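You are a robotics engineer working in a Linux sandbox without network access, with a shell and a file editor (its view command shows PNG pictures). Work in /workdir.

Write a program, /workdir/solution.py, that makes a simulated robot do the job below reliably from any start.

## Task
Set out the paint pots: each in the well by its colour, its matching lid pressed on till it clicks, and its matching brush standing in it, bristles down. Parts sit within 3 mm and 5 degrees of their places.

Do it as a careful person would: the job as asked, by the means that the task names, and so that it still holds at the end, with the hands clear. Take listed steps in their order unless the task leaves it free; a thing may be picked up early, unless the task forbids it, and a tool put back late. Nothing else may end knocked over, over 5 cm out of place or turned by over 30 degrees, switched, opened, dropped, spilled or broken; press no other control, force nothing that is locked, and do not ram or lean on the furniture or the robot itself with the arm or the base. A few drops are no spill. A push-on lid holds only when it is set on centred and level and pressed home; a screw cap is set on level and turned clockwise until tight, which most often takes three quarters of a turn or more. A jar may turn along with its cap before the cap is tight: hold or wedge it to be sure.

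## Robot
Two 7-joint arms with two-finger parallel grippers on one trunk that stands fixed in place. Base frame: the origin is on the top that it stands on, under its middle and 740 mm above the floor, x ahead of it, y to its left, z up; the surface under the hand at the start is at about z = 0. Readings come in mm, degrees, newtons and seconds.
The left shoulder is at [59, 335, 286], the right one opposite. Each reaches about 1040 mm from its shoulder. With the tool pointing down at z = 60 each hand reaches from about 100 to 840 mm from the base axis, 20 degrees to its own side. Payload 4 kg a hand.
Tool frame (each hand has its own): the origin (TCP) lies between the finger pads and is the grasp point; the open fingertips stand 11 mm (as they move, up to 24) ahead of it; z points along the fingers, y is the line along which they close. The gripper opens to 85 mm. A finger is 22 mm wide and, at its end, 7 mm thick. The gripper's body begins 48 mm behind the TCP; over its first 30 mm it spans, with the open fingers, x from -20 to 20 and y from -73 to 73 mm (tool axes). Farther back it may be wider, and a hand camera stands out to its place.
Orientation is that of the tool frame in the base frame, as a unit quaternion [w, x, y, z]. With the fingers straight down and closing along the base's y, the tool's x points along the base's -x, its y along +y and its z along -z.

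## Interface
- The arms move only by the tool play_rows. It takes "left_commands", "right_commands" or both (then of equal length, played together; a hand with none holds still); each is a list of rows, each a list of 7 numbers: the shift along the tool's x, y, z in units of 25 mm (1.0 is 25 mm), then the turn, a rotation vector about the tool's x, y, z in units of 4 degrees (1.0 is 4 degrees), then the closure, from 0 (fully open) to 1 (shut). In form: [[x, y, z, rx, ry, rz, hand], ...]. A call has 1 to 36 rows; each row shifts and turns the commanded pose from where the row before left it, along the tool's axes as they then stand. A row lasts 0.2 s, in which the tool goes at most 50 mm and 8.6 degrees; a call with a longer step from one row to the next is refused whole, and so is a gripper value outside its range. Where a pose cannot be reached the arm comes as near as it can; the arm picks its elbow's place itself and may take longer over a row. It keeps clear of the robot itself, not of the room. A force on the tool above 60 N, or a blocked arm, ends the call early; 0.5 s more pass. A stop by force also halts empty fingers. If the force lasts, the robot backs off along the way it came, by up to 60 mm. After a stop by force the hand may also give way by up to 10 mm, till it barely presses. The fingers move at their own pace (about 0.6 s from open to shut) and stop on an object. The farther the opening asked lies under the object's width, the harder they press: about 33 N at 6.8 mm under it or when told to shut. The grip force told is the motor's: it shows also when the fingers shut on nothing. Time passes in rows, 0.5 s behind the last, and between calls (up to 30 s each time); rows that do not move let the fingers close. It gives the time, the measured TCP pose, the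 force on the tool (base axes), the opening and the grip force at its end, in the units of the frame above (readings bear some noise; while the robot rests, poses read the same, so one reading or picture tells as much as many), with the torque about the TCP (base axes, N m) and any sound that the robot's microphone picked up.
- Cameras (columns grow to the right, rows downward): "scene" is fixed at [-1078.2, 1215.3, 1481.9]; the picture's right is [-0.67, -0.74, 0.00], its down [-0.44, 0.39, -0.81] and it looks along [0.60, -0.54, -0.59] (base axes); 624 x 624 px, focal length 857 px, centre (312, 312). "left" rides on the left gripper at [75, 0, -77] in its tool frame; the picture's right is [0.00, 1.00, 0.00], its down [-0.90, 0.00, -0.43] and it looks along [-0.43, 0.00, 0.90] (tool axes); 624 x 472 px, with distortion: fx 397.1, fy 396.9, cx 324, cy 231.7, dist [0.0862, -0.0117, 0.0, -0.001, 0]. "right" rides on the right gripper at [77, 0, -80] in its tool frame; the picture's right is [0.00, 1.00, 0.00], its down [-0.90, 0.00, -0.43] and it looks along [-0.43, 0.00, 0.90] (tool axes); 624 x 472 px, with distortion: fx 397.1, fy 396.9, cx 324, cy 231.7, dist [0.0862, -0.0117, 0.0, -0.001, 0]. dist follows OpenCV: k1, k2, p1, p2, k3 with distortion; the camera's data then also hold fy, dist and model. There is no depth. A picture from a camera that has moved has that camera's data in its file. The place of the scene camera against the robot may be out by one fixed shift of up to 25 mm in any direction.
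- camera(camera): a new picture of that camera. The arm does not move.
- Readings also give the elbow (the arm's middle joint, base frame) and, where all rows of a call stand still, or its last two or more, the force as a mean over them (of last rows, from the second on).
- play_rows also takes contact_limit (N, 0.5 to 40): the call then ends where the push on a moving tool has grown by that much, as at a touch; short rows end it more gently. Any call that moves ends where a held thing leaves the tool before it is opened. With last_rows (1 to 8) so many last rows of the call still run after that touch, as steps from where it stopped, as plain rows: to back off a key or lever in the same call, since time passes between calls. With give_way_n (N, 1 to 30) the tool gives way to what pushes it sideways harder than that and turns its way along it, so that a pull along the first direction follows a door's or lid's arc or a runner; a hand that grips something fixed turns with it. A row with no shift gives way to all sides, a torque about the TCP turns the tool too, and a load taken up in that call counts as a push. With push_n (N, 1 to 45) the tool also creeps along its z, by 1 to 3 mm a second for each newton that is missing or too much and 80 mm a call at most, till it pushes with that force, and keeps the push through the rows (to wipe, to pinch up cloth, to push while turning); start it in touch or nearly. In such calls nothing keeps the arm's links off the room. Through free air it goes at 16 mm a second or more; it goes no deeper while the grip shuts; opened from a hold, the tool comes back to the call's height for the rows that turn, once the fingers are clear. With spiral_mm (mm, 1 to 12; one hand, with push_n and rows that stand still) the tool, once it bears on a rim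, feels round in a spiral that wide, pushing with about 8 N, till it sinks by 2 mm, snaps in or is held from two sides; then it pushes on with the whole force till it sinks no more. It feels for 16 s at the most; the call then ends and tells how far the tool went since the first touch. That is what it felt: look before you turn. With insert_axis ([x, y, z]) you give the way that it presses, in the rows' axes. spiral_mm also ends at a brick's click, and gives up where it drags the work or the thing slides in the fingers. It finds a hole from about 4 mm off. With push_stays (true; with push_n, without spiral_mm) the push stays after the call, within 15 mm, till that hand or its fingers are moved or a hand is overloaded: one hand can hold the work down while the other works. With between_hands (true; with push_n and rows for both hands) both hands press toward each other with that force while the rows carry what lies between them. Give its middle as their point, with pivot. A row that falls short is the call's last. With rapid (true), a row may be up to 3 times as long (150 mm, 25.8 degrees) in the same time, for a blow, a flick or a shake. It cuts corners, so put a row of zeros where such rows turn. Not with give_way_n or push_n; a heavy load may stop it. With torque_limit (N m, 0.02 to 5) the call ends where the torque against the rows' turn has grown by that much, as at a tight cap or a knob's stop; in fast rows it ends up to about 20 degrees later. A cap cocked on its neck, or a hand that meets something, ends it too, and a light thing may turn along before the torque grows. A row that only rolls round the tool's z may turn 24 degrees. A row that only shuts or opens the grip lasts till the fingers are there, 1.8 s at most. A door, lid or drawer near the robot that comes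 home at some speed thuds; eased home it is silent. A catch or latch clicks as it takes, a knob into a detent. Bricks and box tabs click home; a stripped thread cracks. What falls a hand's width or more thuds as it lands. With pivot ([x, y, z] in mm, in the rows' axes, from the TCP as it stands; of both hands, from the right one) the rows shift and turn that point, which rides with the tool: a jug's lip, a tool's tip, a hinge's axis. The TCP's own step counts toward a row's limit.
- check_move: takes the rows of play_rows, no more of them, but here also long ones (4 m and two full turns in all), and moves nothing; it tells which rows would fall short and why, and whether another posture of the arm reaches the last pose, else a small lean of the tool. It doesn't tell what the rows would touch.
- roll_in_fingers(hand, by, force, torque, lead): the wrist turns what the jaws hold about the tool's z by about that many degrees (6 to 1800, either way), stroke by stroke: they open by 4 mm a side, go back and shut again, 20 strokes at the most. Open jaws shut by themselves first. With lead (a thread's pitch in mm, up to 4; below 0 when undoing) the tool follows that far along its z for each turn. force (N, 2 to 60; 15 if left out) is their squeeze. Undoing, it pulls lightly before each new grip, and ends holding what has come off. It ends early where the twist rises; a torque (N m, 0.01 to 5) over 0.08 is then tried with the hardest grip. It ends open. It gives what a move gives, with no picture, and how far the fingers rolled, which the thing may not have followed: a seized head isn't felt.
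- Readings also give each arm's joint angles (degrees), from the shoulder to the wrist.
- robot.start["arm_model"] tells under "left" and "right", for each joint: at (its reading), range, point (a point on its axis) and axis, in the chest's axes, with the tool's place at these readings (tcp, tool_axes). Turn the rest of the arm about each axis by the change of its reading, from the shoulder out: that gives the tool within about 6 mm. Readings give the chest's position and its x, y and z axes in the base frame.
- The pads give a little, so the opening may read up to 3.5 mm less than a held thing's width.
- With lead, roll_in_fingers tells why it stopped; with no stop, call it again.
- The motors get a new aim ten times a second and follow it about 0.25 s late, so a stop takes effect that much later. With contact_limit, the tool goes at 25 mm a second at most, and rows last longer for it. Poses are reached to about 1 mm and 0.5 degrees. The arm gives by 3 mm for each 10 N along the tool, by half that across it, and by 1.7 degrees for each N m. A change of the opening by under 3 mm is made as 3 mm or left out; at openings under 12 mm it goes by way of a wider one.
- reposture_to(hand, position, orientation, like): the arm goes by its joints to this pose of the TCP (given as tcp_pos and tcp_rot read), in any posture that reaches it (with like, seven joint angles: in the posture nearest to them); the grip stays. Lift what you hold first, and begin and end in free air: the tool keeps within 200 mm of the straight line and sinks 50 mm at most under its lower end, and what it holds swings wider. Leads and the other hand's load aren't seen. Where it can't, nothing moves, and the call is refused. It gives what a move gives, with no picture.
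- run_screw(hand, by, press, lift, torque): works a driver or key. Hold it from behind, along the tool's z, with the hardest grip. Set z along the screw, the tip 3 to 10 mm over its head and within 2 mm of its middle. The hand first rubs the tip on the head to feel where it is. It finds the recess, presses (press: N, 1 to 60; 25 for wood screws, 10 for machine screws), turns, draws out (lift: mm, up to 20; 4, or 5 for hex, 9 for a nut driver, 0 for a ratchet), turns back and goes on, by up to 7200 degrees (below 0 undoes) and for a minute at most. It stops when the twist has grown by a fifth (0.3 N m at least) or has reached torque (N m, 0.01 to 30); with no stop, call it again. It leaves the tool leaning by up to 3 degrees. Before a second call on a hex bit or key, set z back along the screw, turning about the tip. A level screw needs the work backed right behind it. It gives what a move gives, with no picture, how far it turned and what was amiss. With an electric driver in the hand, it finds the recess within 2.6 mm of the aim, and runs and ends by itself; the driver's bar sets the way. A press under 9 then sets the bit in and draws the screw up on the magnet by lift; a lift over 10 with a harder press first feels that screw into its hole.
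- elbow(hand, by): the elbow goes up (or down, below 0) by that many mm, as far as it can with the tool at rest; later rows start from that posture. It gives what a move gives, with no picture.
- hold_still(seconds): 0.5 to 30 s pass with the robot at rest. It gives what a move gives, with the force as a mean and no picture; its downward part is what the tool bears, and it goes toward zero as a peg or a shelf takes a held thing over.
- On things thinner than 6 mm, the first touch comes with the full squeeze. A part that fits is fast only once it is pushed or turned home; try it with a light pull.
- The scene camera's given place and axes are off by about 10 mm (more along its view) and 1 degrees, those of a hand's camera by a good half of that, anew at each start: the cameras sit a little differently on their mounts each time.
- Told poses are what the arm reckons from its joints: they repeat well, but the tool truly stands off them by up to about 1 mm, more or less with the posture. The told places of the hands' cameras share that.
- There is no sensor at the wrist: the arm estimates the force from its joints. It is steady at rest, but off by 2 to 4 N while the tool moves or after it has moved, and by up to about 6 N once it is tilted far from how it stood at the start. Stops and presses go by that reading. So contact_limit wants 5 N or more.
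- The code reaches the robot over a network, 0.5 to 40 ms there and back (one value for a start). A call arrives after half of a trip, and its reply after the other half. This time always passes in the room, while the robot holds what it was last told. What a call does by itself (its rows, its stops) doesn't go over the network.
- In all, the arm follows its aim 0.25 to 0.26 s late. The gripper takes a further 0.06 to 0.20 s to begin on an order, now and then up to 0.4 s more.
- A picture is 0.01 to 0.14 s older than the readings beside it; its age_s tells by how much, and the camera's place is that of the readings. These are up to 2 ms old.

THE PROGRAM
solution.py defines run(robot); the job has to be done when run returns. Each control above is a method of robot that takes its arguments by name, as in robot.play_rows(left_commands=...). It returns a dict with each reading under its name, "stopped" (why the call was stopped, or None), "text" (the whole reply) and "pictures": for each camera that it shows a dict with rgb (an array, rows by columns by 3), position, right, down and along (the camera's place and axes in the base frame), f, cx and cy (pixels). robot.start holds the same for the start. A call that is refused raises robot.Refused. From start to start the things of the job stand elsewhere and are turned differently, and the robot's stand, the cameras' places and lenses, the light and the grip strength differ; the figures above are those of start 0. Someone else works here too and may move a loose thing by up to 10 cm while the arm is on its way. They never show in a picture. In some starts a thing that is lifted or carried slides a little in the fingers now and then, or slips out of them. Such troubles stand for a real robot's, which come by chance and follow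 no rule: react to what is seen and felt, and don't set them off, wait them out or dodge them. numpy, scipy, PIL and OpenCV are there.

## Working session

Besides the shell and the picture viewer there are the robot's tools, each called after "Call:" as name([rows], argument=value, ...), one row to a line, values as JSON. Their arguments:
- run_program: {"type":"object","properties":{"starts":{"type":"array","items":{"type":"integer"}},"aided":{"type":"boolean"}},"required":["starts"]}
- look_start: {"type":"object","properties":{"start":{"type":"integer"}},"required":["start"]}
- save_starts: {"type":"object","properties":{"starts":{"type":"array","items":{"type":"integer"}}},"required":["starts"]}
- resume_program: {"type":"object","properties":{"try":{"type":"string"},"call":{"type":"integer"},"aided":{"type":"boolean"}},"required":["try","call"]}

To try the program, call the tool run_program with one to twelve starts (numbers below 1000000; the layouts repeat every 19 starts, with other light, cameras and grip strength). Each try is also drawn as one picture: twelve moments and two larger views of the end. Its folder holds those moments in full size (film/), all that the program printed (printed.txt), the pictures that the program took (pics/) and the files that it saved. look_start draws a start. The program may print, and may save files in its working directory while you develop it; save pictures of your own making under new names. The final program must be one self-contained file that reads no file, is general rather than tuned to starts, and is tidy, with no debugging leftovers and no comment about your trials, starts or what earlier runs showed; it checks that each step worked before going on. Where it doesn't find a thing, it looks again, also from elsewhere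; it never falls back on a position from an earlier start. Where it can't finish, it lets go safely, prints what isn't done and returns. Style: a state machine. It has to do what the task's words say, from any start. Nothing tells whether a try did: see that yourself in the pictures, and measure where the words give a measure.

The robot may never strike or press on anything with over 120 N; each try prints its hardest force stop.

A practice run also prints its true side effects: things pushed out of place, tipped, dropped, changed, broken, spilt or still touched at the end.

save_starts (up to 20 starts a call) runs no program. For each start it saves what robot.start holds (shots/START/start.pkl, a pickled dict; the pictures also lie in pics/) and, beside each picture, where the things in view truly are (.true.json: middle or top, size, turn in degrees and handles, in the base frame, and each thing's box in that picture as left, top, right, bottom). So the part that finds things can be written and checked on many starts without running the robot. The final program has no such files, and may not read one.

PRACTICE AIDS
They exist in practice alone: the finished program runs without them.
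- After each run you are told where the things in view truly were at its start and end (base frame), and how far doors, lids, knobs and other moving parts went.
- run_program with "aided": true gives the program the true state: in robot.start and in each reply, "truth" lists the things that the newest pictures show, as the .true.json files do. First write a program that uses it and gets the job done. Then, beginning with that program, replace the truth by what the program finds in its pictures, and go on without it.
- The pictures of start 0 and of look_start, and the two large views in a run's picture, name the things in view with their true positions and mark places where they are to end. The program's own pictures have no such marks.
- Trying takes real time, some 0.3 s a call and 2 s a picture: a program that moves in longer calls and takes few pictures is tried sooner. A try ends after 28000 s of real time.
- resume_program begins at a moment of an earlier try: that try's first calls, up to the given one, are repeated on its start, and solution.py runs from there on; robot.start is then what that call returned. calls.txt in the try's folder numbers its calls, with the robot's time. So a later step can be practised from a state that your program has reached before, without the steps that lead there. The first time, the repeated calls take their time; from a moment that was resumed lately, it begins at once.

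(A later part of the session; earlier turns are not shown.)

```bash
cd /workdir; cat dev/s2_arm.py; cat dev/s3_plan.py
```

```text
# ---------------------------------------------------------------- the arms and their reach

FULL_OPENING = 85.0
CAMERA_PLACE = np.array([76.0, 0.0, -78.0])             # in the tool's axes
EASY_ANGLES = np.array([135.0, 100.0, 135.0, 135.0, 135.0, 96.0, 135.0])
STOWED = np.array([0.0, -22.0, 0.0, 75.0, 0.0, 85.0, 90.0])
SOFT_GAP = 12.0                                         # clearance beyond which more is no better


def fingertip(opening):
    """How far the fingertips stand ahead of the TCP."""
    return 24.2 - 13.2 * ((opening - 8.0) / 77.0) ** 2


def hand_spheres(opening):
    """The hand and wrist as spheres (x, y, z, radius) in the tool's axes, safety margins included."""
    tip, y = fingertip(opening), opening / 2
    spheres = []
    for side in (-1, 1):
        spheres += [(x, side * (y + t), tip - z, 1.2) for x in (-11, 0, 11) for t in (0, 7) for z in (0, 7, 15, 25, 36)]
        spheres += [(x, side * (y + 13), tip - z, 1.5) for x in (-7, 7) for z in (7, 20, 34)]
        knuckle, link = np.array([y + 21, tip - 50]), np.array([57.0, -64 - 0.28 * opening])
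        for x in (-8, 8):
            spheres.append((x, side * (y + 9), tip - 46, 10))
            spheres += [(x, side * a, b, 14) for a, b in np.linspace(knuckle, link, 4)]
        spheres += [(0, side * 20, -68, 23), (0, side * 22, -90, 24), (-42, side * 8, -96, 19), (-42, side * 8, -110, 19)]
        spheres += [(64, side * 11, -151, 22), (64, side * 33, -151, 22)]
    spheres += [(0, 0, -68, 23), (80, 0, -98, 25), (73, 0, -83, 15), (52, 0, -116, 14)]
    spheres += [(0, 0, z, 45) for z in (-128, -155)] + [(0, 0, z, 52) for z in (-190, -230, -270, -315)]
    return np.array(spheres, float)


class Arm:
    """One arm's kinematics, taken from the robot's own model of it."""

    def __init__(self, start, hand):
        model, chest = start["arm_model"][hand], np.array(start["chest axes"]).T
        origin = np.array(start["chest position"])
        self.side = 1.0 if hand == "left" else -1.0
        self.zero, self.limits = np.array(model["at"]), np.array(model["range"])
        self.points = np.array(model["point"]) @ chest.T + origin
        self.joint_axes = unit(np.array(model["axis"]) @ chest.T)
        self.tcp, self.tool = chest @ model["tcp"] + origin, chest @ np.array(model["tool_axes"]).T
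        tcp, self.upright_tool, points, axes = (a[0] for a in self.forward(np.zeros((1, 7))))
        self.signs = np.sign(axes.sum(axis=1))
        self.shoulder = np.array([*points[0, :2], points[1, 2]])
        self.upper, self.fore, self.last = np.diff([points[1, 2], points[3, 2], points[5, 2], tcp[2]])
        self.column = Cylinder(self.shoulder * [1, 1, 0], self.shoulder + 50 * UP, 52)

    def forward(self, angles):
        """TCP, tool axes, joint points and joint axes for each row of joint angles."""
        rotation, shift = np.tile(np.eye(3), (len(angles), 1, 1)), np.zeros((len(angles), 3))
        points, axes = [], []
        for k in range(7):
            points.append(rotation @ self.points[k] + shift)
            axes.append(rotation @ self.joint_axes[k])
            rotation = rotation @ turn(self.joint_axes[k], angles[:, k] - self.zero[k])
            shift = points[-1] - rotation @ self.points[k]
        return rotation @ self.tcp + shift, rotation @ self.tool, np.stack(points, 1), np.stack(axes, 1)

    def inverse(self, position, axes, swivel, flip):
        """Joint angles (nan if out of reach) with the elbow swung by swivel and the wrist flipped or not."""
        def euler(m, other):
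            a, b, c = np.degrees([np.arctan2(m[:, 1, 2], m[:, 0, 2]), np.arccos(np.clip(m[:, 2, 2], -1, 1)),
                                  np.arctan2(m[:, 2, 1], -m[:, 2, 0])])
            other = np.abs(c) > 90 if other is None else other
            return (a + 180 * other + 180) % 360 - 180, np.where(other, -b, b), (c + 180 * other + 180) % 360 - 180

        line = position - self.last * axes[:, :, 2] - self.shoulder
        span, direction = np.linalg.norm(line, axis=1), unit(line)
        cosine = (span ** 2 - self.upper ** 2 - self.fore ** 2) / (2 * self.upper * self.fore)
        bend = np.degrees(np.arccos(np.clip(cosine, -1, 1)))
        out = apply(turn(direction, swivel), unit(UP - direction * direction[:, 2:]))
        along = (self.upper ** 2 - self.fore ** 2 + span ** 2) / (2 * span)
        z = unit(along[:, None] * direction + np.sqrt(np.maximum(self.upper ** 2 - along ** 2, 1))[:, None] * out)
        y = unit(np.cross(z, direction))
        upper = np.stack([np.cross(y, z), y, z], axis=2)
        wrist = (upper @ turn([0, 1, 0], bend)).transpose(0, 2, 1) @ axes @ self.upright_tool.T
        angles = np.stack([*euler(upper, None), bend, *euler(wrist, flip)], axis=1) * self.signs
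        angles[np.abs(cosine) > 1] = np.nan
        return angles

    def follow(self, angles, position, axes):
        """The joint angles for nearby poses, reached with the least motion as the robot does it."""
        for _ in range(4):
            tcp, tool, points, joint_axes = self.forward(angles)
            error = np.hstack([(position - tcp) / 300, Rotation.from_matrix(axes @ tool.transpose(0, 2, 1)).as_rotvec()])
            rate = np.concatenate([np.cross(joint_axes, tcp[:, None] - points) / 300, joint_axes], axis=2)
            normal = rate.transpose(0, 2, 1) @ rate + 1e-4 * np.eye(6)
            angles = angles + np.degrees(apply(rate, np.linalg.solve(normal, error[..., None])[..., 0]))
        return angles

    def strain(self, angles):
        """The cost of a posture: it grows near joint limits and singular postures."""
        spare = np.minimum(angles - self.limits[:, 0], self.limits[:, 1] - angles)
        cost = np.sum((np.maximum(np.abs(angles) - EASY_ANGLES, 0) / (self.limits[:, 1] - EASY_ANGLES)) ** 2, axis=1) * 4
        cost += (np.maximum(30 - np.abs(angles[:, 5]), 0) / 12) ** 2 + (np.maximum(35 - angles[:, 3], 0) / 12) ** 2
        cost += 0.5 * (angles[:, 5] < 0) + np.abs(angles[:, 2]) / 100
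        return np.where(np.all(spare > [6, 6, 6, 2, 6, 4, 6], axis=1), cost, np.inf)

    def solids(self, angles):
        """The arm as an obstacle for the other one."""
        tcp, tool, points, _ = (a[0] for a in self.forward(angles[None]))
        links = [(self.shoulder, points[3], 65), (points[3], points[5], 60), (points[5], tcp + 25 * tool[:, 2], 95)]
        return [self.column] + [Cylinder(a - 45 * unit(b - a), b + 45 * unit(b - a), r) for a, b, r in links]

    def clearance(self, angles, spheres, solids, position=None, axes=None):
        """The least gap to the solids, and to the arm itself, in each posture (up to SOFT_GAP)."""
        tcp, tool, points, _ = self.forward(angles)
        if position is not None:
            tcp, tool = position, axes
        centres, radii = tcp[:, None] + spheres[:, :3] @ tool.transpose(0, 2, 1), spheres[:, 3]
        gap = (distance_to(solids + [self.column], centres, radii + SOFT_GAP) - radii).min(axis=1)
        shoulder, elbow, wrist = self.shoulder, points[:, 3, None], points[:, 5, None]
        share = np.linspace(0.15, 1, 7)[:, None]
        links = np.concatenate([shoulder + share * (elbow - shoulder), elbow + share[:-1] * (wrist - elbow)], axis=1)
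        thick = np.array([68.0] * 5 + [78.0] * 3 + [64.0] * 5)
        gap = np.minimum(gap, (distance_to(solids, links, thick + SOFT_GAP) - thick).min(axis=1))
        offset, direction = centres - shoulder, unit(elbow - shoulder)
        along = np.clip(np.sum(offset * direction, axis=2), 0, self.upper)
        return np.minimum(gap, (np.linalg.norm(offset - along[..., None] * direction, axis=2) - radii - 55).min(axis=1))

    def postures(self, position, axes, spheres, solids):
        """The best posture for each pose, and its cost (infinite where there is none)."""
        count = len(position)
        best, cost = np.zeros((count, 7)), np.full(count, np.inf)
        for swivel in (0.0, -18.0, 18.0, -36.0, 36.0):
            for flip in (False, True):
                todo = np.flatnonzero(cost > abs(swivel) / 20 + 0.5 * flip)
                if not len(todo):
                    continue
                angles = self.inverse(position[todo], axes[todo], np.full(len(todo), swivel), flip)
                trial = self.strain(np.nan_to_num(angles, nan=999.0)) + abs(swivel) / 30
                keep = trial < cost[todo]
                todo, angles, trial = todo[keep], angles[keep], trial[keep]
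                if len(todo):
                    trial += crowding(self.clearance(angles, spheres, solids, position[todo], axes[todo]))
                    keep = trial < cost[todo]
                    best[todo[keep]], cost[todo[keep]] = angles[keep], trial[keep]
        return best, cost


def crowding(gap):
    return np.where(gap < 0, np.inf, 1.5 * (1 - gap / SOFT_GAP) ** 2)


def hand_clearance(position, axes, spheres, solids):
    centres, radii = position[:, None] + spheres[:, :3] @ axes.transpose(0, 2, 1), spheres[:, 3]
    return (distance_to(solids, centres, radii + SOFT_GAP) - radii).min(axis=1)

# ---------------------------------------------------------------- planning of grasps, views and paths

TRAVEL_HEIGHT = 80.0        # hand and load stay above this between their errands
BACK_OFF = 45.0             # the straight way along the fingers to and from a grasp
SIGHT_LEAN = 19.5           # the lean, against the fingers, of the camera's best line of sight


@dataclass
class Hold:
    """A way to hold a part: where along its axis, how deep in the fingers, and the openings for it."""
    along: float
    depth: float
    cost: float
    width: float        # of the part there
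    squeeze: float      # the opening asked for to hold it
    opening: float      # the opening on the way to it and from it


HOLDS = {
    "pot": [Hold(*place, 50, 46, 74) for place in ((20, 0, 0.0), (20, -6, 0.3), (8, -6, 1.0))],
    "lid": [Hold(16, *place, 56.7, 50, 76) for place in ((-4, 0.0), (-9, 0.2), (-14.5, 0.4), (-16, 0.9))],
    "brush": [Hold(*place, 11, 0, 32) for place in ((22, -11, 0.0), (62, -11, 0.6), (0, -11, 0.8), (22, -20, 1.0))],
}
STEM_HOLD = Hold(-12, -10, 3.0, 17.6, 8, 40)            # serves only to turn a lid over
LEANS = np.arange(-135, 136, 15)                        # of the fingers against the part's axis
LEAN_COST = {"pot": 1 / 20, "lid": 1 / 15, "brush": 1 / 45}


@dataclass
class Reach:
    """A pose of the TCP at a part, and the free poses (with their postures) from which it is reached."""
    position: np.ndarray
    axes: np.ndarray
    hover: np.ndarray           # for the empty hand
    hover_angles: np.ndarray
    lifted: np.ndarray          # for the hand with the part in it
    lifted_angles: np.ndarray
    cost: float


@dataclass
class Plan:
    hand: str
    hold: Hold
    held: Pose                  # the part in the tool's axes
    pick: Reach
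    target: Pose
    cost: float


def held_pose(hold, lean):
    axis = tool_axes(0.0, lean)[2]
    return Pose(-hold.along * axis - hold.depth * UP, axis)


def load_spheres(kind, held):
    points = part_points(kind, held)
    return np.c_[points, np.full(len(points), 1.5)]


def rise_needed(position, axes, spheres):
    """How far each pose has to be raised to bring all spheres to the travel height."""
    lowest = (position[:, None, 2] + axes[:, 2] @ spheres[:, :3].T - spheres[:, 3]).min(axis=1)
    return np.maximum(TRAVEL_HEIGHT + SOFT_GAP - lowest, 0)


def reaches(arm, kind, hold, held, pose, solids):
    """All ways, cheapest first, in which an arm can hold a part that is at pose and leave it there."""
    level = tool_axes(np.arange(0.0, 360.0, 10.0), np.degrees(np.arctan2(held.axis[0], -held.axis[2])))
    axes = swing(UP, pose.axis) @ level @ swing(held.axis, level[0, 2])
    axes = axes[axes[:, 2, 2] < 0.3]
    if not len(axes):
        return []
    position = pose.centre - axes @ held.centre
    opened, shut = hand_spheres(hold.opening), hand_spheres(hold.width)
    back = position - BACK_OFF * axes[:, :, 2]
    hover = back + np.outer(rise_needed(back, axes, opened), UP)
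    lifted = position + np.outer(rise_needed(position, axes, np.vstack([shut, load_spheres(kind, held)])), UP)
    gap = np.full(len(axes), SOFT_GAP)
    for share in (0.0, 1.0, 0.5, 0.25, 0.75):
        for a, b, spheres in ((position, lifted, shut), (position, back, opened), (back, hover, opened)):
            k = np.flatnonzero(gap > 0)
            if not len(k):
                return []
            gap[k] = np.minimum(gap[k], hand_clearance(a[k] + share * (b[k] - a[k]), axes[k], spheres, solids))
    wrist = opened[opened[:, 2] < -60]
    angles, cost = np.zeros((len(gap), 7)), crowding(gap)
    angles[k], posture_cost = arm.postures(position[k], axes[k], wrist, solids)
    cost[k] += posture_cost
    k = np.flatnonzero(np.isfinite(cost))
    if not len(k):
        return []
    free = []
    for place in (hover[k], lifted[k]):
        above = arm.follow(arm.follow(angles[k], (position[k] + place) / 2, axes[k]), place, axes[k])
        cost[k] += 0.3 * (arm.strain(above) + crowding(arm.clearance(above, wrist, solids)))
        free += [place, above]
    found = [Reach(*row) for row in zip(position[k], axes[k], *free, cost[k]) if np.isfinite(row[-1])]
    return sorted(found, key=lambda reach: reach.cost)


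def effort(a, b):
    """The cost of going from one posture to another."""
    return np.abs(a - b).max(axis=-1) / 150


def plan_move(arms, obstacles, kind, holds, pose, targets, limit=np.inf):
    """The cheapest grasp, by either arm, that takes a part from pose to one of the targets (pose, cost)."""
    choices = [(abs(lean) * LEAN_COST[kind] + hold.cost, lean, hold) for lean in LEANS for hold in holds]
    best = None
    for base, lean, hold in sorted(choices, key=lambda choice: choice[0]):
        held = held_pose(hold, lean)
        for hand, arm in arms.items():
            picks = reaches(arm, kind, hold, held, pose, obstacles[hand]) if base < limit else []
            for target, extra in targets:
                if not picks or base + picks[0].cost + extra > limit:
                    continue
                for place, pick in product(reaches(arm, kind, hold, held, target, obstacles[hand]), picks):
                    cost = base + pick.cost + extra + place.cost + effort(pick.lifted_angles, place.lifted_angles)
                    if cost < limit:
                        best, limit = Plan(hand, hold, held, pick, target, cost), cost
    return best


def viewpoints(arm, target, distance, solids, slants):
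    """Postures in which the hand's camera looks at a point: angles, view directions, yaws and costs."""
    yaw, slant = grid(np.arange(0.0, 360.0, 15.0), np.array(slants, float))
    axes = tool_axes(yaw, SIGHT_LEAN - slant)
    direction = -axes @ tool_axes(0.0, SIGHT_LEAN)[2]
    position = target - distance * direction - axes @ CAMERA_PLACE
    angles, cost = arm.postures(position, axes, hand_spheres(FULL_OPENING), solids)
    keep = np.isfinite(cost)
    return angles[keep], direction[keep], yaw[keep], cost[keep]


def find_path(arm, start, goal, spheres, solids, rng):
    """Postures that lead from start to goal, in straight lines in joint space (None if none is found)."""
    need = min(8.0, arm.clearance(np.array([start, goal]), spheres, solids).min() - 1.0)

    def free(a, b):
        coarse = np.linspace(a, b, 9)
        tcp, tool, points, _ = arm.forward(coarse)
        marks = np.stack([tcp + 100 * tool[:, :, k] for k in range(3)] + [points[:, 3], points[:, 5]])
        count = int(np.linalg.norm(np.diff(marks, axis=1), axis=2).sum(axis=1).max() / 10) + 2
        return all(arm.clearance(q, spheres, solids).min() >= need for q in (coarse, np.linspace(a, b, count)))

    if free(start, goal):
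        return [goal]
    nodes = [np.array([start, goal])]
    tcp, tool, _, _ = arm.forward(nodes[0])
    for height in range(40, 281, 40):
        nodes.append(arm.follow(nodes[-1], tcp + height * UP, tool))
    for spread in (6, 15, 30, 50):
        ends = np.vstack(nodes[:8])
        mix = rng.random((60, 1))
        nodes.append(mix * ends[0::2][rng.integers(8, size=60)] + (1 - mix) * ends[1::2][rng.integers(8, size=60)]
                     + rng.normal(0, spread, (60, 7)))
    nodes = np.vstack(nodes + [STOWED])
    good = (arm.clearance(nodes, spheres, solids) >= need) & np.isfinite(arm.strain(nodes))
    good[:2] = True
    nodes = nodes[good]
    tcp = arm.forward(nodes)[0]
    length = (np.linalg.norm(nodes[:, None] - nodes, axis=2) + np.linalg.norm(tcp[:, None] - tcp, axis=2) / 5 + 15)
    checked = set()
    for _ in range(400):
        total, previous = dijkstra(length, indices=1, return_predecessors=True)
        if not np.isfinite(total[0]):
            break
        route = [0]
        while route[-1] != 1:
            route.append(previous[route[-1]])
        for a, b in zip(route, route[1:]):
            if (a, b) not in checked and not free(nodes[a], nodes[b]):
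                length[a, b] = length[b, a] = 0
                break
            checked.add((a, b))
        else:
            return list(nodes[route[1:]])
    return None


def short_legs(arm, start, goal):
    """Cuts a line in joint space into legs along which the TCP hardly strays from a straight line."""
    tcp = arm.forward(np.linspace(start, goal, 9))[0]
    strays = np.linalg.norm(tcp - np.linspace(tcp[0], tcp[-1], 9), axis=1).max()
    if strays < 120 and tcp[:, 2].min() > tcp[[0, -1], 2].min() - 30 and np.abs(goal - start).max() < 150:
        return [goal]
    middle = (start + goal) / 2
    return short_legs(arm, start, middle) + short_legs(arm, middle, goal)
```

```bash
cd /workdir; cat dev/s4_vision.py
```

```text
# ---------------------------------------------------------------- pictures, and fitting outlines to them

RED, YELLOW, GREEN, BLUE, WOOD, WHITE, TABLE, OTHER = range(8)
HOLLOW = -1         # not a colour: an opening, which is darker than what is round it


def classify(rgb):
    """A label for each pixel of a picture that is scaled so that the table top is (1, 1, 1)."""
    hue, saturation, value = cv2.split(cv2.cvtColor(cv2.GaussianBlur(rgb, (0, 0), 0.8), cv2.COLOR_RGB2HSV))
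    hue = (hue + 30) % 360 - 30
    labels = np.full(hue.shape, OTHER, np.uint8)
    labels[(saturation < 0.15) & (value > 0.35) & (value < 1.6)] = TABLE
    labels[(saturation < 0.26) & (saturation > 0.06) & (value > 1.2) & (hue > -10) & (hue < 70)] = WHITE
    labels[(saturation > 0.26) & (hue > 13) & (hue < 38) & (value > 0.2)] = WOOD
    for label, low, high, least in ((RED, -20, 11, 0.45), (YELLOW, 36.5, 60, 0.66), (GREEN, 64, 138, 0.3), (BLUE, 218, 256, 0.3)):
        labels[(hue > low) & (hue < high) & (saturation > least) & (value > 0.06)] = label
    return labels


def table_colour(rgb):
    pixels = rgb[:280:4, ::4].reshape(-1, 3).astype(float)
    return np.median(pixels[pixels.min(axis=1) > 0.7 * pixels.max(axis=1)], axis=0)


def sample(image, pixels):
    pixels = pixels.astype(np.float32)
    return cv2.remap(image, pixels[..., 0], pixels[..., 1], cv2.INTER_LINEAR)


def in_sight(eye, points, solids):
    """Whether the way from each point to the eye is free of the solids."""
    way = points[..., None, :] + np.geomspace(0.008, 0.85, 24)[:, None] * (eye - points)[..., None, :]
    return distance_to(solids, way, 1.0).min(axis=-1) > -1


@dataclass
class Piece:
    """A convex piece of a thing, with the label of its colour.  A mark lies on the thing's surface."""
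    points: np.ndarray
    label: int = None
    mark: bool = False
    cone: float = 180.0         # it can be seen from within this angle of the thing's axis
    reach: float = np.inf       # a faint edge is looked for within so many pixels only


class Camera:
    """What is learnt of a hand's camera: its colour cast, and how it sits off its told place."""

    def __init__(self):
        self.grey = None
        self.error = np.zeros(6)


class Picture:
    def __init__(self, shot, camera, tcp, tool, opening, arms=()):
        if camera.grey is None:
            camera.grey = table_colour(shot["rgb"])
        self.camera, self.tcp, self.tool, self.arms = camera, tcp, tool, list(arms)
        self.told = np.array(shot["position"]), np.array([shot["right"], shot["down"], shot["along"]])
        self.focal, self.middle = np.array([shot["f"], shot.get("fy", shot["f"])]), np.array([shot["cx"], shot["cy"]])
        matrix = np.array([[self.focal[0], 0, shot["cx"]], [0, self.focal[1], shot["cy"]], [0, 0, 1]])
        lens = np.array(shot.get("dist", np.zeros(5)), float)
        self.rgb = cv2.undistort((shot["rgb"] / camera.grey).astype(np.float32), matrix, lens)
        self.frame = cv2.undistort(np.ones(self.rgb.shape[:2], np.float32), matrix, lens) > 0.99
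        self.labels, self.opening = classify(self.rgb), opening
        self.settle()

    def placed(self, error):
        position, axes = self.told
        return position + error[:3] @ axes, turn(error[3:], 1.0).T @ axes

    def settle(self):
        """Takes up the camera's latest calibration, and marks what the fingers leave clear."""
        self.position, self.axes = self.placed(self.camera.error)
        self.clear = self.frame.copy()
        tip, y = fingertip(self.opening), self.opening / 2
        for side in (-1, 1):
            for corners in (grid([-12.0, 12.0], [y - 0.5, y + 9], [tip + 1.5, tip - 40]),
                            grid([-10.0, 10.0], [y + 5, y + 16], [tip - 4, tip - 40]),
                            grid([-16.0, 16.0], [y, y + 34], [tip - 36, tip - 56])):
                self.clear &= ~self.region([self.tcp + (np.transpose(corners) * [1, side, 1]) @ self.tool.T], 1)

    def project(self, local):
        """Pixels of points that are given in the camera's axes."""
        return local[..., :2] / np.maximum(local[..., 2:], 5.0) * self.focal + self.middle

    def pixels(self, points):
        return self.project((points - self.position) @ self.axes.T)

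    def at_height(self, pixels, height):
        rays = np.append((pixels - self.middle) / self.focal, np.ones(np.shape(pixels)[:-1] + (1,)), axis=-1) @ self.axes
        return self.position + rays * ((height - self.position[2]) / np.minimum(rays[..., 2], -1e-3))[..., None]

    def shows(self, pixels):
        column, row = np.moveaxis(np.round(pixels).astype(int), -1, 0)
        inside = (column > 1) & (column < self.clear.shape[1] - 2) & (row > 1) & (row < self.clear.shape[0] - 2)
        return inside & self.clear[row * inside, column * inside]

    def region(self, bodies, grow=0):
        """The pixels that convex bodies cover."""
        mask = np.zeros(self.labels.shape, np.uint8)
        for points in bodies:
            local = (points - self.position) @ self.axes.T
            front, behind = local[local[:, 2] > 10], local[local[:, 2] <= 10][:, None]
            cuts = behind + (front - behind) * (10 - behind[..., 2:]) / (front - behind)[..., 2:]
            if len(front):
                pixels = self.project(np.vstack([front, cuts.reshape(-1, 3)]))
                cv2.fillConvexPoly(mask, cv2.convexHull(np.round(pixels * 4).astype(np.int32)), 1, shift=2)
        return cv2.dilate(mask, np.ones((2 * grow + 1, 2 * grow + 1), np.uint8)) > 0

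    def outline(self, pieces, origin, rotation, solids):
        """For each piece, the points of its outline that can be seen, with their pixels and normals."""
        pieces = [q for q in pieces if angle(-origin - rotation @ q.points.mean(axis=0), rotation[:, 2]) <= q.cone]
        hulls = []
        for piece in pieces:
            pixels = self.project(origin + piece.points @ rotation.T)
            order = cv2.convexHull(pixels.astype(np.float32), returnPoints=False)[:, 0]
            sides = np.roll(pixels[order], -1, axis=0) - pixels[order]
            hulls.append((piece.points[order], pixels[order], sides, unit(sides[:, ::-1] * [1, -1])))
        for piece, (corners, _, sides, normals) in zip(pieces, hulls):
            ends = np.cumsum(np.minimum(np.linalg.norm(sides, axis=1), 500) + 1e-6)
            place = np.interp(np.arange(0, ends[-1] - 1, max(3.0, ends[-1] / 150)), np.r_[0, ends], np.arange(len(ends) + 1))
            k, share = place.astype(int), place[:, None] % 1
            points = corners[k] * (1 - share) + corners[(k + 1) % len(corners)] * share
            local = origin + points @ rotation.T
            pixels = self.project(local)
            keep = (local[:, 2] > 20) & self.shows(pixels - 3 * normals[k]) & self.shows(pixels + 3 * normals[k])
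            for other, (_, around, _, outward) in zip(pieces, hulls):
                if other is not piece and not piece.mark:
                    keep &= (pixels @ outward.T - np.sum(around * outward, axis=1)).max(axis=1) > 3
            keep[keep] = in_sight(self.position, self.position + local[keep] @ self.axes, [*solids, *self.arms])
            yield piece, points[keep], pixels[keep], normals[k][keep]

    def edges(self, pieces, origin, rotation, reach, solids):
        """Looks along each outline's normals for its edge: points, edge pixels, normals, and which were found."""
        steps = np.arange(-reach - 5, reach + 5.1, 0.5)
        nearness = (np.abs(steps) <= reach) * (1 - 0.15 * np.abs(steps) / reach)
        result = [(np.zeros((0, 3)), np.zeros((0, 2)), np.zeros((0, 2)), np.zeros(0, bool))]
        for piece, points, pixels, normals in self.outline(pieces, origin, rotation, solids):
            if not len(points) or reach > piece.reach:
                continue
            line, rows = pixels[:, None] + steps[:, None] * normals[:, None], np.arange(len(points))
            colours = sum(sample(self.rgb, line + k * normals[:, None, ::-1] * [1, -1]) for k in (-1.3, 0, 1.3)) / 3
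            slope = np.roll(colours, 2, axis=1) - np.roll(colours, -2, axis=1)
            least = 0.02 + 0.06 * np.linalg.norm(colours[:, len(steps) // 2], axis=1)
            strength = (-1.7 * slope.mean(axis=2) if piece.label == HOLLOW else np.linalg.norm(slope, axis=2)) * nearness
            found = strength.max(axis=1) > least
            if piece.label not in (None, HOLLOW):
                # The edge of the piece's colour is taken.  Where there is none, as before a thing of the
                # same colour or where the surface mirrors its surroundings, any edge close by will do.
                member = np.float32(self.labels == piece.label)
                found &= (reach <= 5) & (sample(member, pixels[:, None] - [[4], [8], [14]] * normals[:, None]).max(axis=1) > 0.5)
                member = sample(member + np.float32(0.5) * ((self.labels <= BLUE) & (piece.label > BLUE)), line)
                contrast = sum(np.roll(member, k, axis=1) - np.roll(member, -k, axis=1) for k in (2, 4, 6)) / 3
                best = (contrast * nearness).argmax(axis=1)
                inner, outer = colours[rows, best - 5], colours[rows, best + 5]
                step = inner - outer                    # less most of what mere shading can do
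                step -= 0.7 * unit(inner) * np.sum(unit(inner) * step, axis=1, keepdims=True)
                coloured = contrast[rows, best] > 0.6
                strength[coloured] = (np.einsum("nkc,nc->nk", slope, step) * (np.abs(steps - steps[best, None]) <= 2.5))[coloured]
                found |= coloured
            best = np.clip(strength.argmax(axis=1), 1, len(steps) - 2)
            before, peak, after = (strength[rows, best + k] for k in (-1, 0, 1))
            shift = steps[best] + 0.25 * np.clip((after - before) / np.maximum(2 * peak - before - after, 1e-6), -1, 1)
            edge = pixels + shift[:, None] * normals
            result.append((points, edge, normals, found & self.shows(edge + 2 * normals)))
        return [np.concatenate(column) for column in zip(*result)]


def fit(pictures, pieces, view, start, spread, ranges, solids=()):
    """Fits a thing's outline to pictures.  view(x, picture) gives the thing's origin and axes in the camera's.

    x is held near start by spread; ranges are the search ranges of the rounds in pixels.  Returns x
    and, for each picture, how many outline points it shows and how many of those lie on an edge.
    """
    size, count = len(start), len(pictures)
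    sway = 0.7 if count > 1 else 1e-3           # each picture's told place is a little off
    start, spread = np.r_[start, np.zeros(3 * count)], np.r_[spread, np.full(3 * count, sway)]

    def seen(x, k):
        origin, rotation = view(x[:size], pictures[k])
        return origin + x[size + 3 * k:size + 3 * k + 3], rotation

    def misses(x, k):
        points, edge, normals, found = edges[k]
        origin, rotation = seen(x, k)
        return np.sum((pictures[k].project(origin + points[found] @ rotation.T) - edge[found]) * normals[found], axis=1)

    x, nudges = start.copy(), np.eye(len(start)) * 0.01
    for reach in ranges:
        edges = [pictures[k].edges(pieces, *seen(x, k), reach, solids) for k in range(count)]
        for scale in (reach / 2, reach / 4, reach / 4):
            normal, gradient = np.diag(2.0 / spread ** 2), 2.0 * (x - start) / spread ** 2
            for k in range(count):
                free = np.r_[:size, size + 3 * k:size + 3 * k + 3]
                miss = misses(x, k)
                rate = np.array([misses(x + nudges[j], k) - miss for j in free]) / 0.01
                weighted = rate / (1 + (miss / scale) ** 2)
                normal[np.ix_(free, free)] += weighted @ rate.T
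                gradient[free] += weighted @ miss
            x = x - np.linalg.solve(normal, gradient)
    return x[:size], np.array([(len(edges[k][0]), np.sum(np.abs(misses(x, k)) < 1.3)) for k in range(count)]).reshape(-1, 2)


def in_camera(position, axes, origin, rotation):
    return axes @ (origin - position), axes @ rotation


def standing(place, picture):
    return in_camera(picture.position, picture.axes, np.r_[place[:2], 0.0], turn(UP, place[2]))


def ring(height, radius, middle=(0.0, 0.0)):
    t = np.linspace(0, 2 * np.pi, 48, endpoint=False)
    return np.c_[np.c_[np.cos(t), np.sin(t)] * radius + middle, np.full(len(t), height)]


def cuboid(xs, ys, zs):
    return np.transpose(grid(xs, ys, zs)).astype(float)


def blobs(mask, least):
    count, labels, stats, _ = cv2.connectedComponentsWithStats(mask.astype(np.uint8))
    return [np.argwhere(labels == k)[:, ::-1] for k in range(1, count) if stats[k, cv2.CC_STAT_AREA] >= least]


# ---------------------------------------------------------------- the tray and the other furniture

def dots(scene):
    return [Piece(ring(TRAY_TOP, DOT_SIZE, (DOT_OFFSET, y)), COLOURS.index(c), True) for c, y in scene.wells.items()]


def openings(kind, height=0.0, middle=(0.0, 0.0)):
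    """The marks on an upright part: a pot's opening, or the hole and the mouth of a lid's funnel."""
    circles = {"pot": [(30.2, 22.8, HOLLOW, 75, np.inf)], "lid": [(11.6, 7.3, HOLLOW, 42, np.inf), (22.5, 18.8, None, 70, 5)]}
    return [Piece(ring(height + along, radius, middle), label, True, cone, reach)
            for along, radius, label, cone, reach in circles.get(kind, [])]


def tray_marks(scene):
    """The marks on the tray that can be seen, with the openings of the parts that are set in it."""
    marks = dots(scene) + [Piece(cuboid([TRAY_NEAR, TRAY_FAR], [-TRAY_HALF, TRAY_HALF], [TRAY_TOP]), None, True)]
    for colour, y in scene.wells.items():
        top = next((kind for kind in KINDS[::-1] if (kind, colour) in scene.done), None)
        if top is None:
            marks.append(Piece(ring(TRAY_TOP, WELL_RADIUS, (0, y)), None, True))
        else:
            marks += openings(top, HOME_HEIGHT[top], (0, y))
    return marks


def find_tray(picture, scene):
    """Looks for four colour spots in a row, and notes the tray's place and which well is which."""
    spots = []
    for label in range(4):
        for blob in blobs((picture.labels == label) & picture.clear, 100):
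            points = picture.at_height(blob, TRAY_TOP)[:, :2]
            if np.all(np.abs(2 * np.sqrt(np.linalg.eigvalsh(np.cov(points.T))) - DOT_SIZE) < 5):
                spots.append((label, points.mean(axis=0)))
    offsets = (np.arange(4) - 1.5) * WELL_PITCH
    for row in combinations(sorted(spots, key=lambda spot: spot[1][1]), 4):
        labels, points = [spot[0] for spot in row], np.array([spot[1] for spot in row])
        middle, direction = points.mean(axis=0), unit(points[-1] - points[0])
        if len(set(labels)) == 4 and np.abs(points - middle - np.outer(offsets, direction)).max() < 10:
            place = np.r_[middle, np.degrees(np.arctan2(-direction[0], direction[1]))]
            scene.tray = np.r_[on_table(place, (-DOT_OFFSET, 0, 0))[:2], place[2]]
            scene.wells = {COLOURS[label]: y for label, y in zip(labels, offsets)}
            return True
    return False


def calibrate(pictures, scene, tray_spread):
    """Fits the tray's place and one camera's error to its pictures.  Returns the share of edges that agree."""
    def view(x, picture):
        return in_camera(*picture.placed(x[3:]), np.r_[x[:2], 0.0], turn(UP, x[2]))

    camera, spread = pictures[0].camera, np.r_[tray_spread, 6, 6, 6, 0.7, 0.7, 0.7]
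    x, _ = fit(pictures, dots(scene), view, np.r_[scene.tray, camera.error], spread, (28, 14, 7))
    x, support = fit(pictures, tray_marks(scene), view, x, spread, (4, 3, 2, 2))
    scene.tray, camera.error = x[:3], x[3:]
    for picture in pictures:
        picture.settle()
    return support[:, 1] / np.maximum(support[:, 0], 1)


def register(picture, scene, solids):
    """Shifts a picture's place so that it shows the tray where the tray is."""
    def view(x, _):
        return in_camera(picture.position + x, picture.axes, np.r_[scene.tray[:2], 0.0], turn(UP, scene.tray[2]))

    shift, support = fit([picture], tray_marks(scene), view, np.zeros(3), [1.5, 1.5, 1.5], (8, 4, 2), solids)
    if support[0, 1] > 30:
        picture.position = picture.position + shift


class Map:
    """Views of the table from above, pieced together from pictures."""
    CELL = 4.0

    def __init__(self, pictures):
        self.pictures = pictures
        self.x, self.y = np.arange(-200, 1000, self.CELL), np.arange(-1000, 900, self.CELL)
        self.cells = np.stack(np.meshgrid(self.x, self.y, [0.0], indexing="ij"), axis=-1)[:, :, 0]

    def view(self, label, height):
        """From 1 where all pictures show the label at that height to -1 where none does; paint does not count."""
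        total, count = 0.0, 0.5
        for picture in self.pictures:
            votes = np.where(picture.labels == label, 1.0, -1.0) * (picture.clear & (picture.labels > BLUE))
            votes = sample(votes.astype(np.float32), picture.pixels(self.cells + height * UP))
            total, count = total + votes, count + np.abs(votes)
        return total / count

    def extent(self, inside):
        """The least and greatest x and y to which the table top is seen to reach from a point inside it."""
        top = cv2.erode((self.view(TABLE, 0.0) > 0.3).astype(np.uint8), np.ones((3, 3), np.uint8))
        bounds = []
        for k, values in enumerate((self.x, self.y)):
            bare = values[top.sum(axis=1 - k) * self.CELL < 60]
            bounds.append((bare[bare < inside[k]].max(initial=values[0]), bare[bare > inside[k]].min(initial=values[-1])))
        return np.array(bounds)

    def search(self, view, patches, yaws):
        """The place at which patches (solid, weight) agree best with a view, and how well (up to 1)."""
        half = 60
        offsets = self.cells[:2 * half + 1, :2 * half + 1] - self.cells[half, half] + UP
        best = (-np.inf, None)
        for yaw in yaws:
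            kernel = sum(weight * (Box((0, 0, yaw), (*low, 0), (*high, 2)).distance(offsets) < 0) for low, high, weight in patches)
            score = cv2.filter2D(view, -1, (kernel / np.abs(kernel).sum()).astype(np.float32), borderType=cv2.BORDER_CONSTANT)
            i, j = np.unravel_index(score.argmax(), score.shape)
            if score[i, j] > best[0]:
                best = score[i, j], np.array([self.x[i], self.y[j], yaw])
        return best


def leaflet_sheet():
    return np.array([(LEAFLET_LEAN * h, y, LEAFLET_HIGH * h) for h in (0, 1) for y in (-LEAFLET_HALF, LEAFLET_HALF)])


def find_furniture(pictures, scene):
    """Notes the table's edges and the places of the leaflet, the lid block and the brush rest."""
    def refined(score, place, pieces, solids):
        if score < 0.3:
            return None
        near = [p for p in pictures if p.shows(p.pixels(on_table(place, np.vstack([q.points for q in pieces])))).any()]
        return fit(near, pieces, standing, place, [8, 8, 3], (10, 6, 3), solids)[0]

    plan = Map(pictures)
    scene.table = plan.extent(scene.tray)
    within = np.all((plan.cells[..., :2] > scene.table[:, 0]) & (plan.cells[..., :2] < scene.table[:, 1]), axis=-1)
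    foot = [((0, -LEAFLET_HALF), (40, LEAFLET_HALF), 2), ((-20, -LEAFLET_HALF - 25), (40, LEAFLET_HALF + 25), -1)]
    found = plan.search(plan.view(WHITE, 0.0) * within, foot, np.arange(-45, 46, 3))
    scene.leaflet = refined(*found, [Piece(leaflet_sheet(), WHITE)], [])
    scene.block = scene.rest = None
    x, y, z = np.array(REST_SIZE) / [2, 2, 1]
    rest = [cuboid([-x, x], [-y, y], [0, REST_PLATE])]
    rest += [cuboid([s - 5, s + 5], [-y, y], [0, z]) for s in (-REST_RAIL, REST_RAIL)]
    x, y, z = np.array(BLOCK_SIZE) / [2, 2, 1]
    for name, bodies in (("block", [cuboid([-x, x], [-y, y], [0, z])]), ("rest", rest)):
        solids, corner = scene.furniture(), np.vstack(bodies).max(axis=0)
        view = plan.view(WOOD, corner[2] * 0.6)
        view[distance_to(solids, plan.cells + UP, 10.0) < 4] = -0.3
        patches = [(-corner[:2], corner[:2], 2), (-corner[:2] - 14, corner[:2] + 14, -1)]
        found = plan.search(np.where(within, view, -1), patches, np.arange(-90, 90, 3))
        setattr(scene, name, refined(*found, [Piece(body, WOOD) for body in bodies], solids))


# ---------------------------------------------------------------- the parts in the pictures

# The painted pieces of each part as (along, radius), and the ways it can lie as (height, tilt).
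PROFILE = {
    "pot": [[(-30, 23.4), (-27.9, 24.75), (27.9, 24.75), (30, 23.4)]],
    "lid": [[(9.3, 28.2), (21.5, 28.2), (22.5, 27.2)], [(-22.5, 8.8), (9.3, 8.8)]],
    "brush": [[(-35, 5.5), (50, 5.5), (78, 4), (80, 2.5)]],
}
RESTING = {
    "pot": [(30, 0), (25, 90)],
    "lid": [(22.5, 0), (28.5, 0), (20, 60), (29, 90), (22.5, 180)],
    "brush": [(24, 90), (5.5, 90), (33.5, 90), (43.5, 90)],
}


def part_pieces(key):
    def turned(profile):
        return np.vstack([ring(along, radius) for along, radius in profile])

    pieces = [Piece(turned(profile), COLOURS.index(key[1])) for profile in PROFILE[key[0]]] + openings(key[0])
    if key[0] == "brush":
        pieces += [Piece(turned([(-59, 5.3), (-35, 5.3)])), Piece(turned([(-80, 2), (-76, 4), (-68, 5.2), (-59, 4.6)]), WOOD)]
    return pieces


def part_bodies(kind, pose):
    """The whole part as convex bodies, for masking it in pictures."""
    return [pose.centre + piece.points @ swing(UP, pose.axis).T for piece in part_pieces((kind, COLOURS[0]))]


def measure(key, pose, pictures, solids, spread, reach=8, hinge=None, squeeze=0.0):
    """Fits a part to the pictures.  Returns its pose and how well they bear it out (0 to 1).

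    spread is for its shift, its tilt about the hinge (a level one if none is given), and its swing;
    reach is the search range in pixels, and squeeze the share by which it is narrowed along the hinge.
    """
    hinge = across(pose.axis)[0] if hinge is None else hinge
    turns, upright = np.array([hinge, np.cross(pose.axis, hinge)]), swing(UP, pose.axis)
    upright -= squeeze * np.outer(hinge, hinge @ upright)

    def view(x, picture):
        return in_camera(picture.position, picture.axes, pose.centre + x[:3], turn(x[3:] @ turns, 1.0) @ upright)

    results = []
    for ranges in ((reach, reach / 2 + 2, 5, 3, 2), (5, 4, 3, 2)):
        x, support = fit(pictures, part_pieces(key), view, np.zeros(5), spread, ranges, solids)
        shown, agreeing = support.sum(axis=0)
        results.append((Pose(pose.centre + x[:3], turn(x[3:] @ turns, 1.0) @ pose.axis), agreeing / (shown + 5)))
        if not 0.25 < results[0][1] < 0.85:
            break
    return max(results, key=lambda result: result[1])


def settled(kind, pose):
    """A measured pose, made exact where it is near to standing on the table or in the block."""
    for height, tilt in RESTING[kind]:
        if tilt == 0 and pose.tilt() < 3 and abs(pose.centre[2] - height) < 2.7:
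            return Pose(np.r_[pose.centre[:2], height], UP)
    return pose


def printed(scene):
    """The colour spots on the tray's top and side, and the leaflet with its drawings, as convex bodies."""
    bodies = [on_table(scene.tray, dot.points) for dot in dots(scene)]
    bodies += [on_table(scene.tray, dot.points[:, ::-1] * [0, 1, 1] + [TRAY_NEAR, 0, 58]) for dot in dots(scene)]
    return bodies + ([] if scene.leaflet is None else [on_table(scene.leaflet, leaflet_sheet())])


def shows_change(picture, scene):
    """Whether a picture shows paint or wood on the table where none is known to be."""
    known = printed(scene) + [body for key, pose in scene.parts.items() for body in part_bodies(key[0], pose)]
    known += [solid.corners() for solid in scene.furniture()]
    scale = picture.position[2] / picture.focal[0]
    strange = (picture.labels <= WOOD) & picture.clear & ~picture.region(known, int(5 / scale) + 1)
    points = picture.at_height(np.argwhere(cv2.erode(strange.astype(np.uint8), np.ones((3, 3), np.uint8)))[:, ::-1], 0.0)
    inside = np.all((points[:, :2] > scene.table[:, 0] + 15) & (points[:, :2] < scene.table[:, 1] - 15), axis=1)
    return inside.sum() * scale ** 2 > 150


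def guesses(picture, key, scene):
    """Resting poses of a part, each with its misfit in mm, whose outlines are like a patch of its colour."""
    kind, colour = key
    known = printed(scene) + [body for other, pose in scene.parts.items() if other[1] == colour and other != key
                              for body in part_bodies(other[0], pose)]
    mask = (picture.labels == COLOURS.index(colour)) & picture.clear & ~picture.region(known, 2)
    poses = [(height, turn(UP, yaw) @ turn([0, 1, 0], tilt)) for height, tilt in RESTING[kind]
             for yaw in (range(0, 360, 6) if tilt % 180 else [0])]
    heights, frames = (np.array(column) for column in zip(*poses))
    points = np.vstack([ring(*circle)[::3] for profile in PROFILE[kind] for circle in profile]) @ frames.transpose(0, 2, 1)
    compass, found = ring(0, 1)[::2, :2], []
    for blob in blobs(cv2.morphologyEx(mask.astype(np.uint8), cv2.MORPH_CLOSE, np.ones((3, 3))), 150):
        middle = np.tile(blob.mean(axis=0), (len(poses), 1))
        for _ in range(2):
            centres = picture.at_height(middle, heights)
            excess = (blob @ compass.T).max(axis=0) - (picture.pixels(centres[:, None] + points) @ compass.T).max(axis=1)
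            shift = excess @ compass * 2 / len(compass)
            middle += shift
        misfit = np.sqrt(np.mean((excess - shift @ compass.T) ** 2, axis=1))
        misfit *= np.linalg.norm(centres - picture.position, axis=1) / picture.focal[0]
        misfit[~np.all((centres[:, :2] > scene.table[:, 0]) & (centres[:, :2] < scene.table[:, 1]), axis=1)] = np.inf
        found += [(misfit[k], Pose(centres[k], frames[k, :, 2])) for k in np.flatnonzero(misfit < 6)]
    return found


def rests(kind, pose, solids):
    """Whether a part could lie so: on something, and inside nothing."""
    a, b, _ = SHAPE[kind][0]
    points = part_points(kind, pose)
    borne = min(points[:, 2].min(), distance_to(solids, points).min()) < 5
    return borne and distance_to(solids, pose.at(np.linspace(a, b, 81)[:, None])).min() > -3.5


def locate(key, pictures, scene):
    """The pose of a loose part that the pictures bear out best, and how well (None if it is not seen)."""
    solids, tried, best = scene.things(without=[key]), [], (None, 0.0)
    poses = [(0.0, scene.parts[key])] if key in scene.parts else []
    for _, pose in sorted(poses + [guess for picture in pictures for guess in guesses(picture, key, scene)], key=lambda g: g[0]):
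        if len(tried) == 6 or best[1] > 0.92:
            break
        if any(np.linalg.norm(pose.centre - old.centre) < 14 and angle(pose.axis, old.axis) < 35 for old in tried):
            continue
        if not rests(key[0], pose, solids):
            continue
        tried.append(pose)
        near = sorted((p for p in pictures if p.shows(p.pixels(pose.centre))), key=lambda p: np.linalg.norm(p.position - pose.centre))
        if near:
            fitted, score = measure(key, pose, near[:4], solids, [10, 10, 2, 3, 3 if pose.tilt() % 180 < 1 else 10])
            score -= 0.02 * max(abs(fitted.centre[2] - pose.centre[2]) - 5, 0)
            if score > best[1]:
                best = fitted, score
    return best
```

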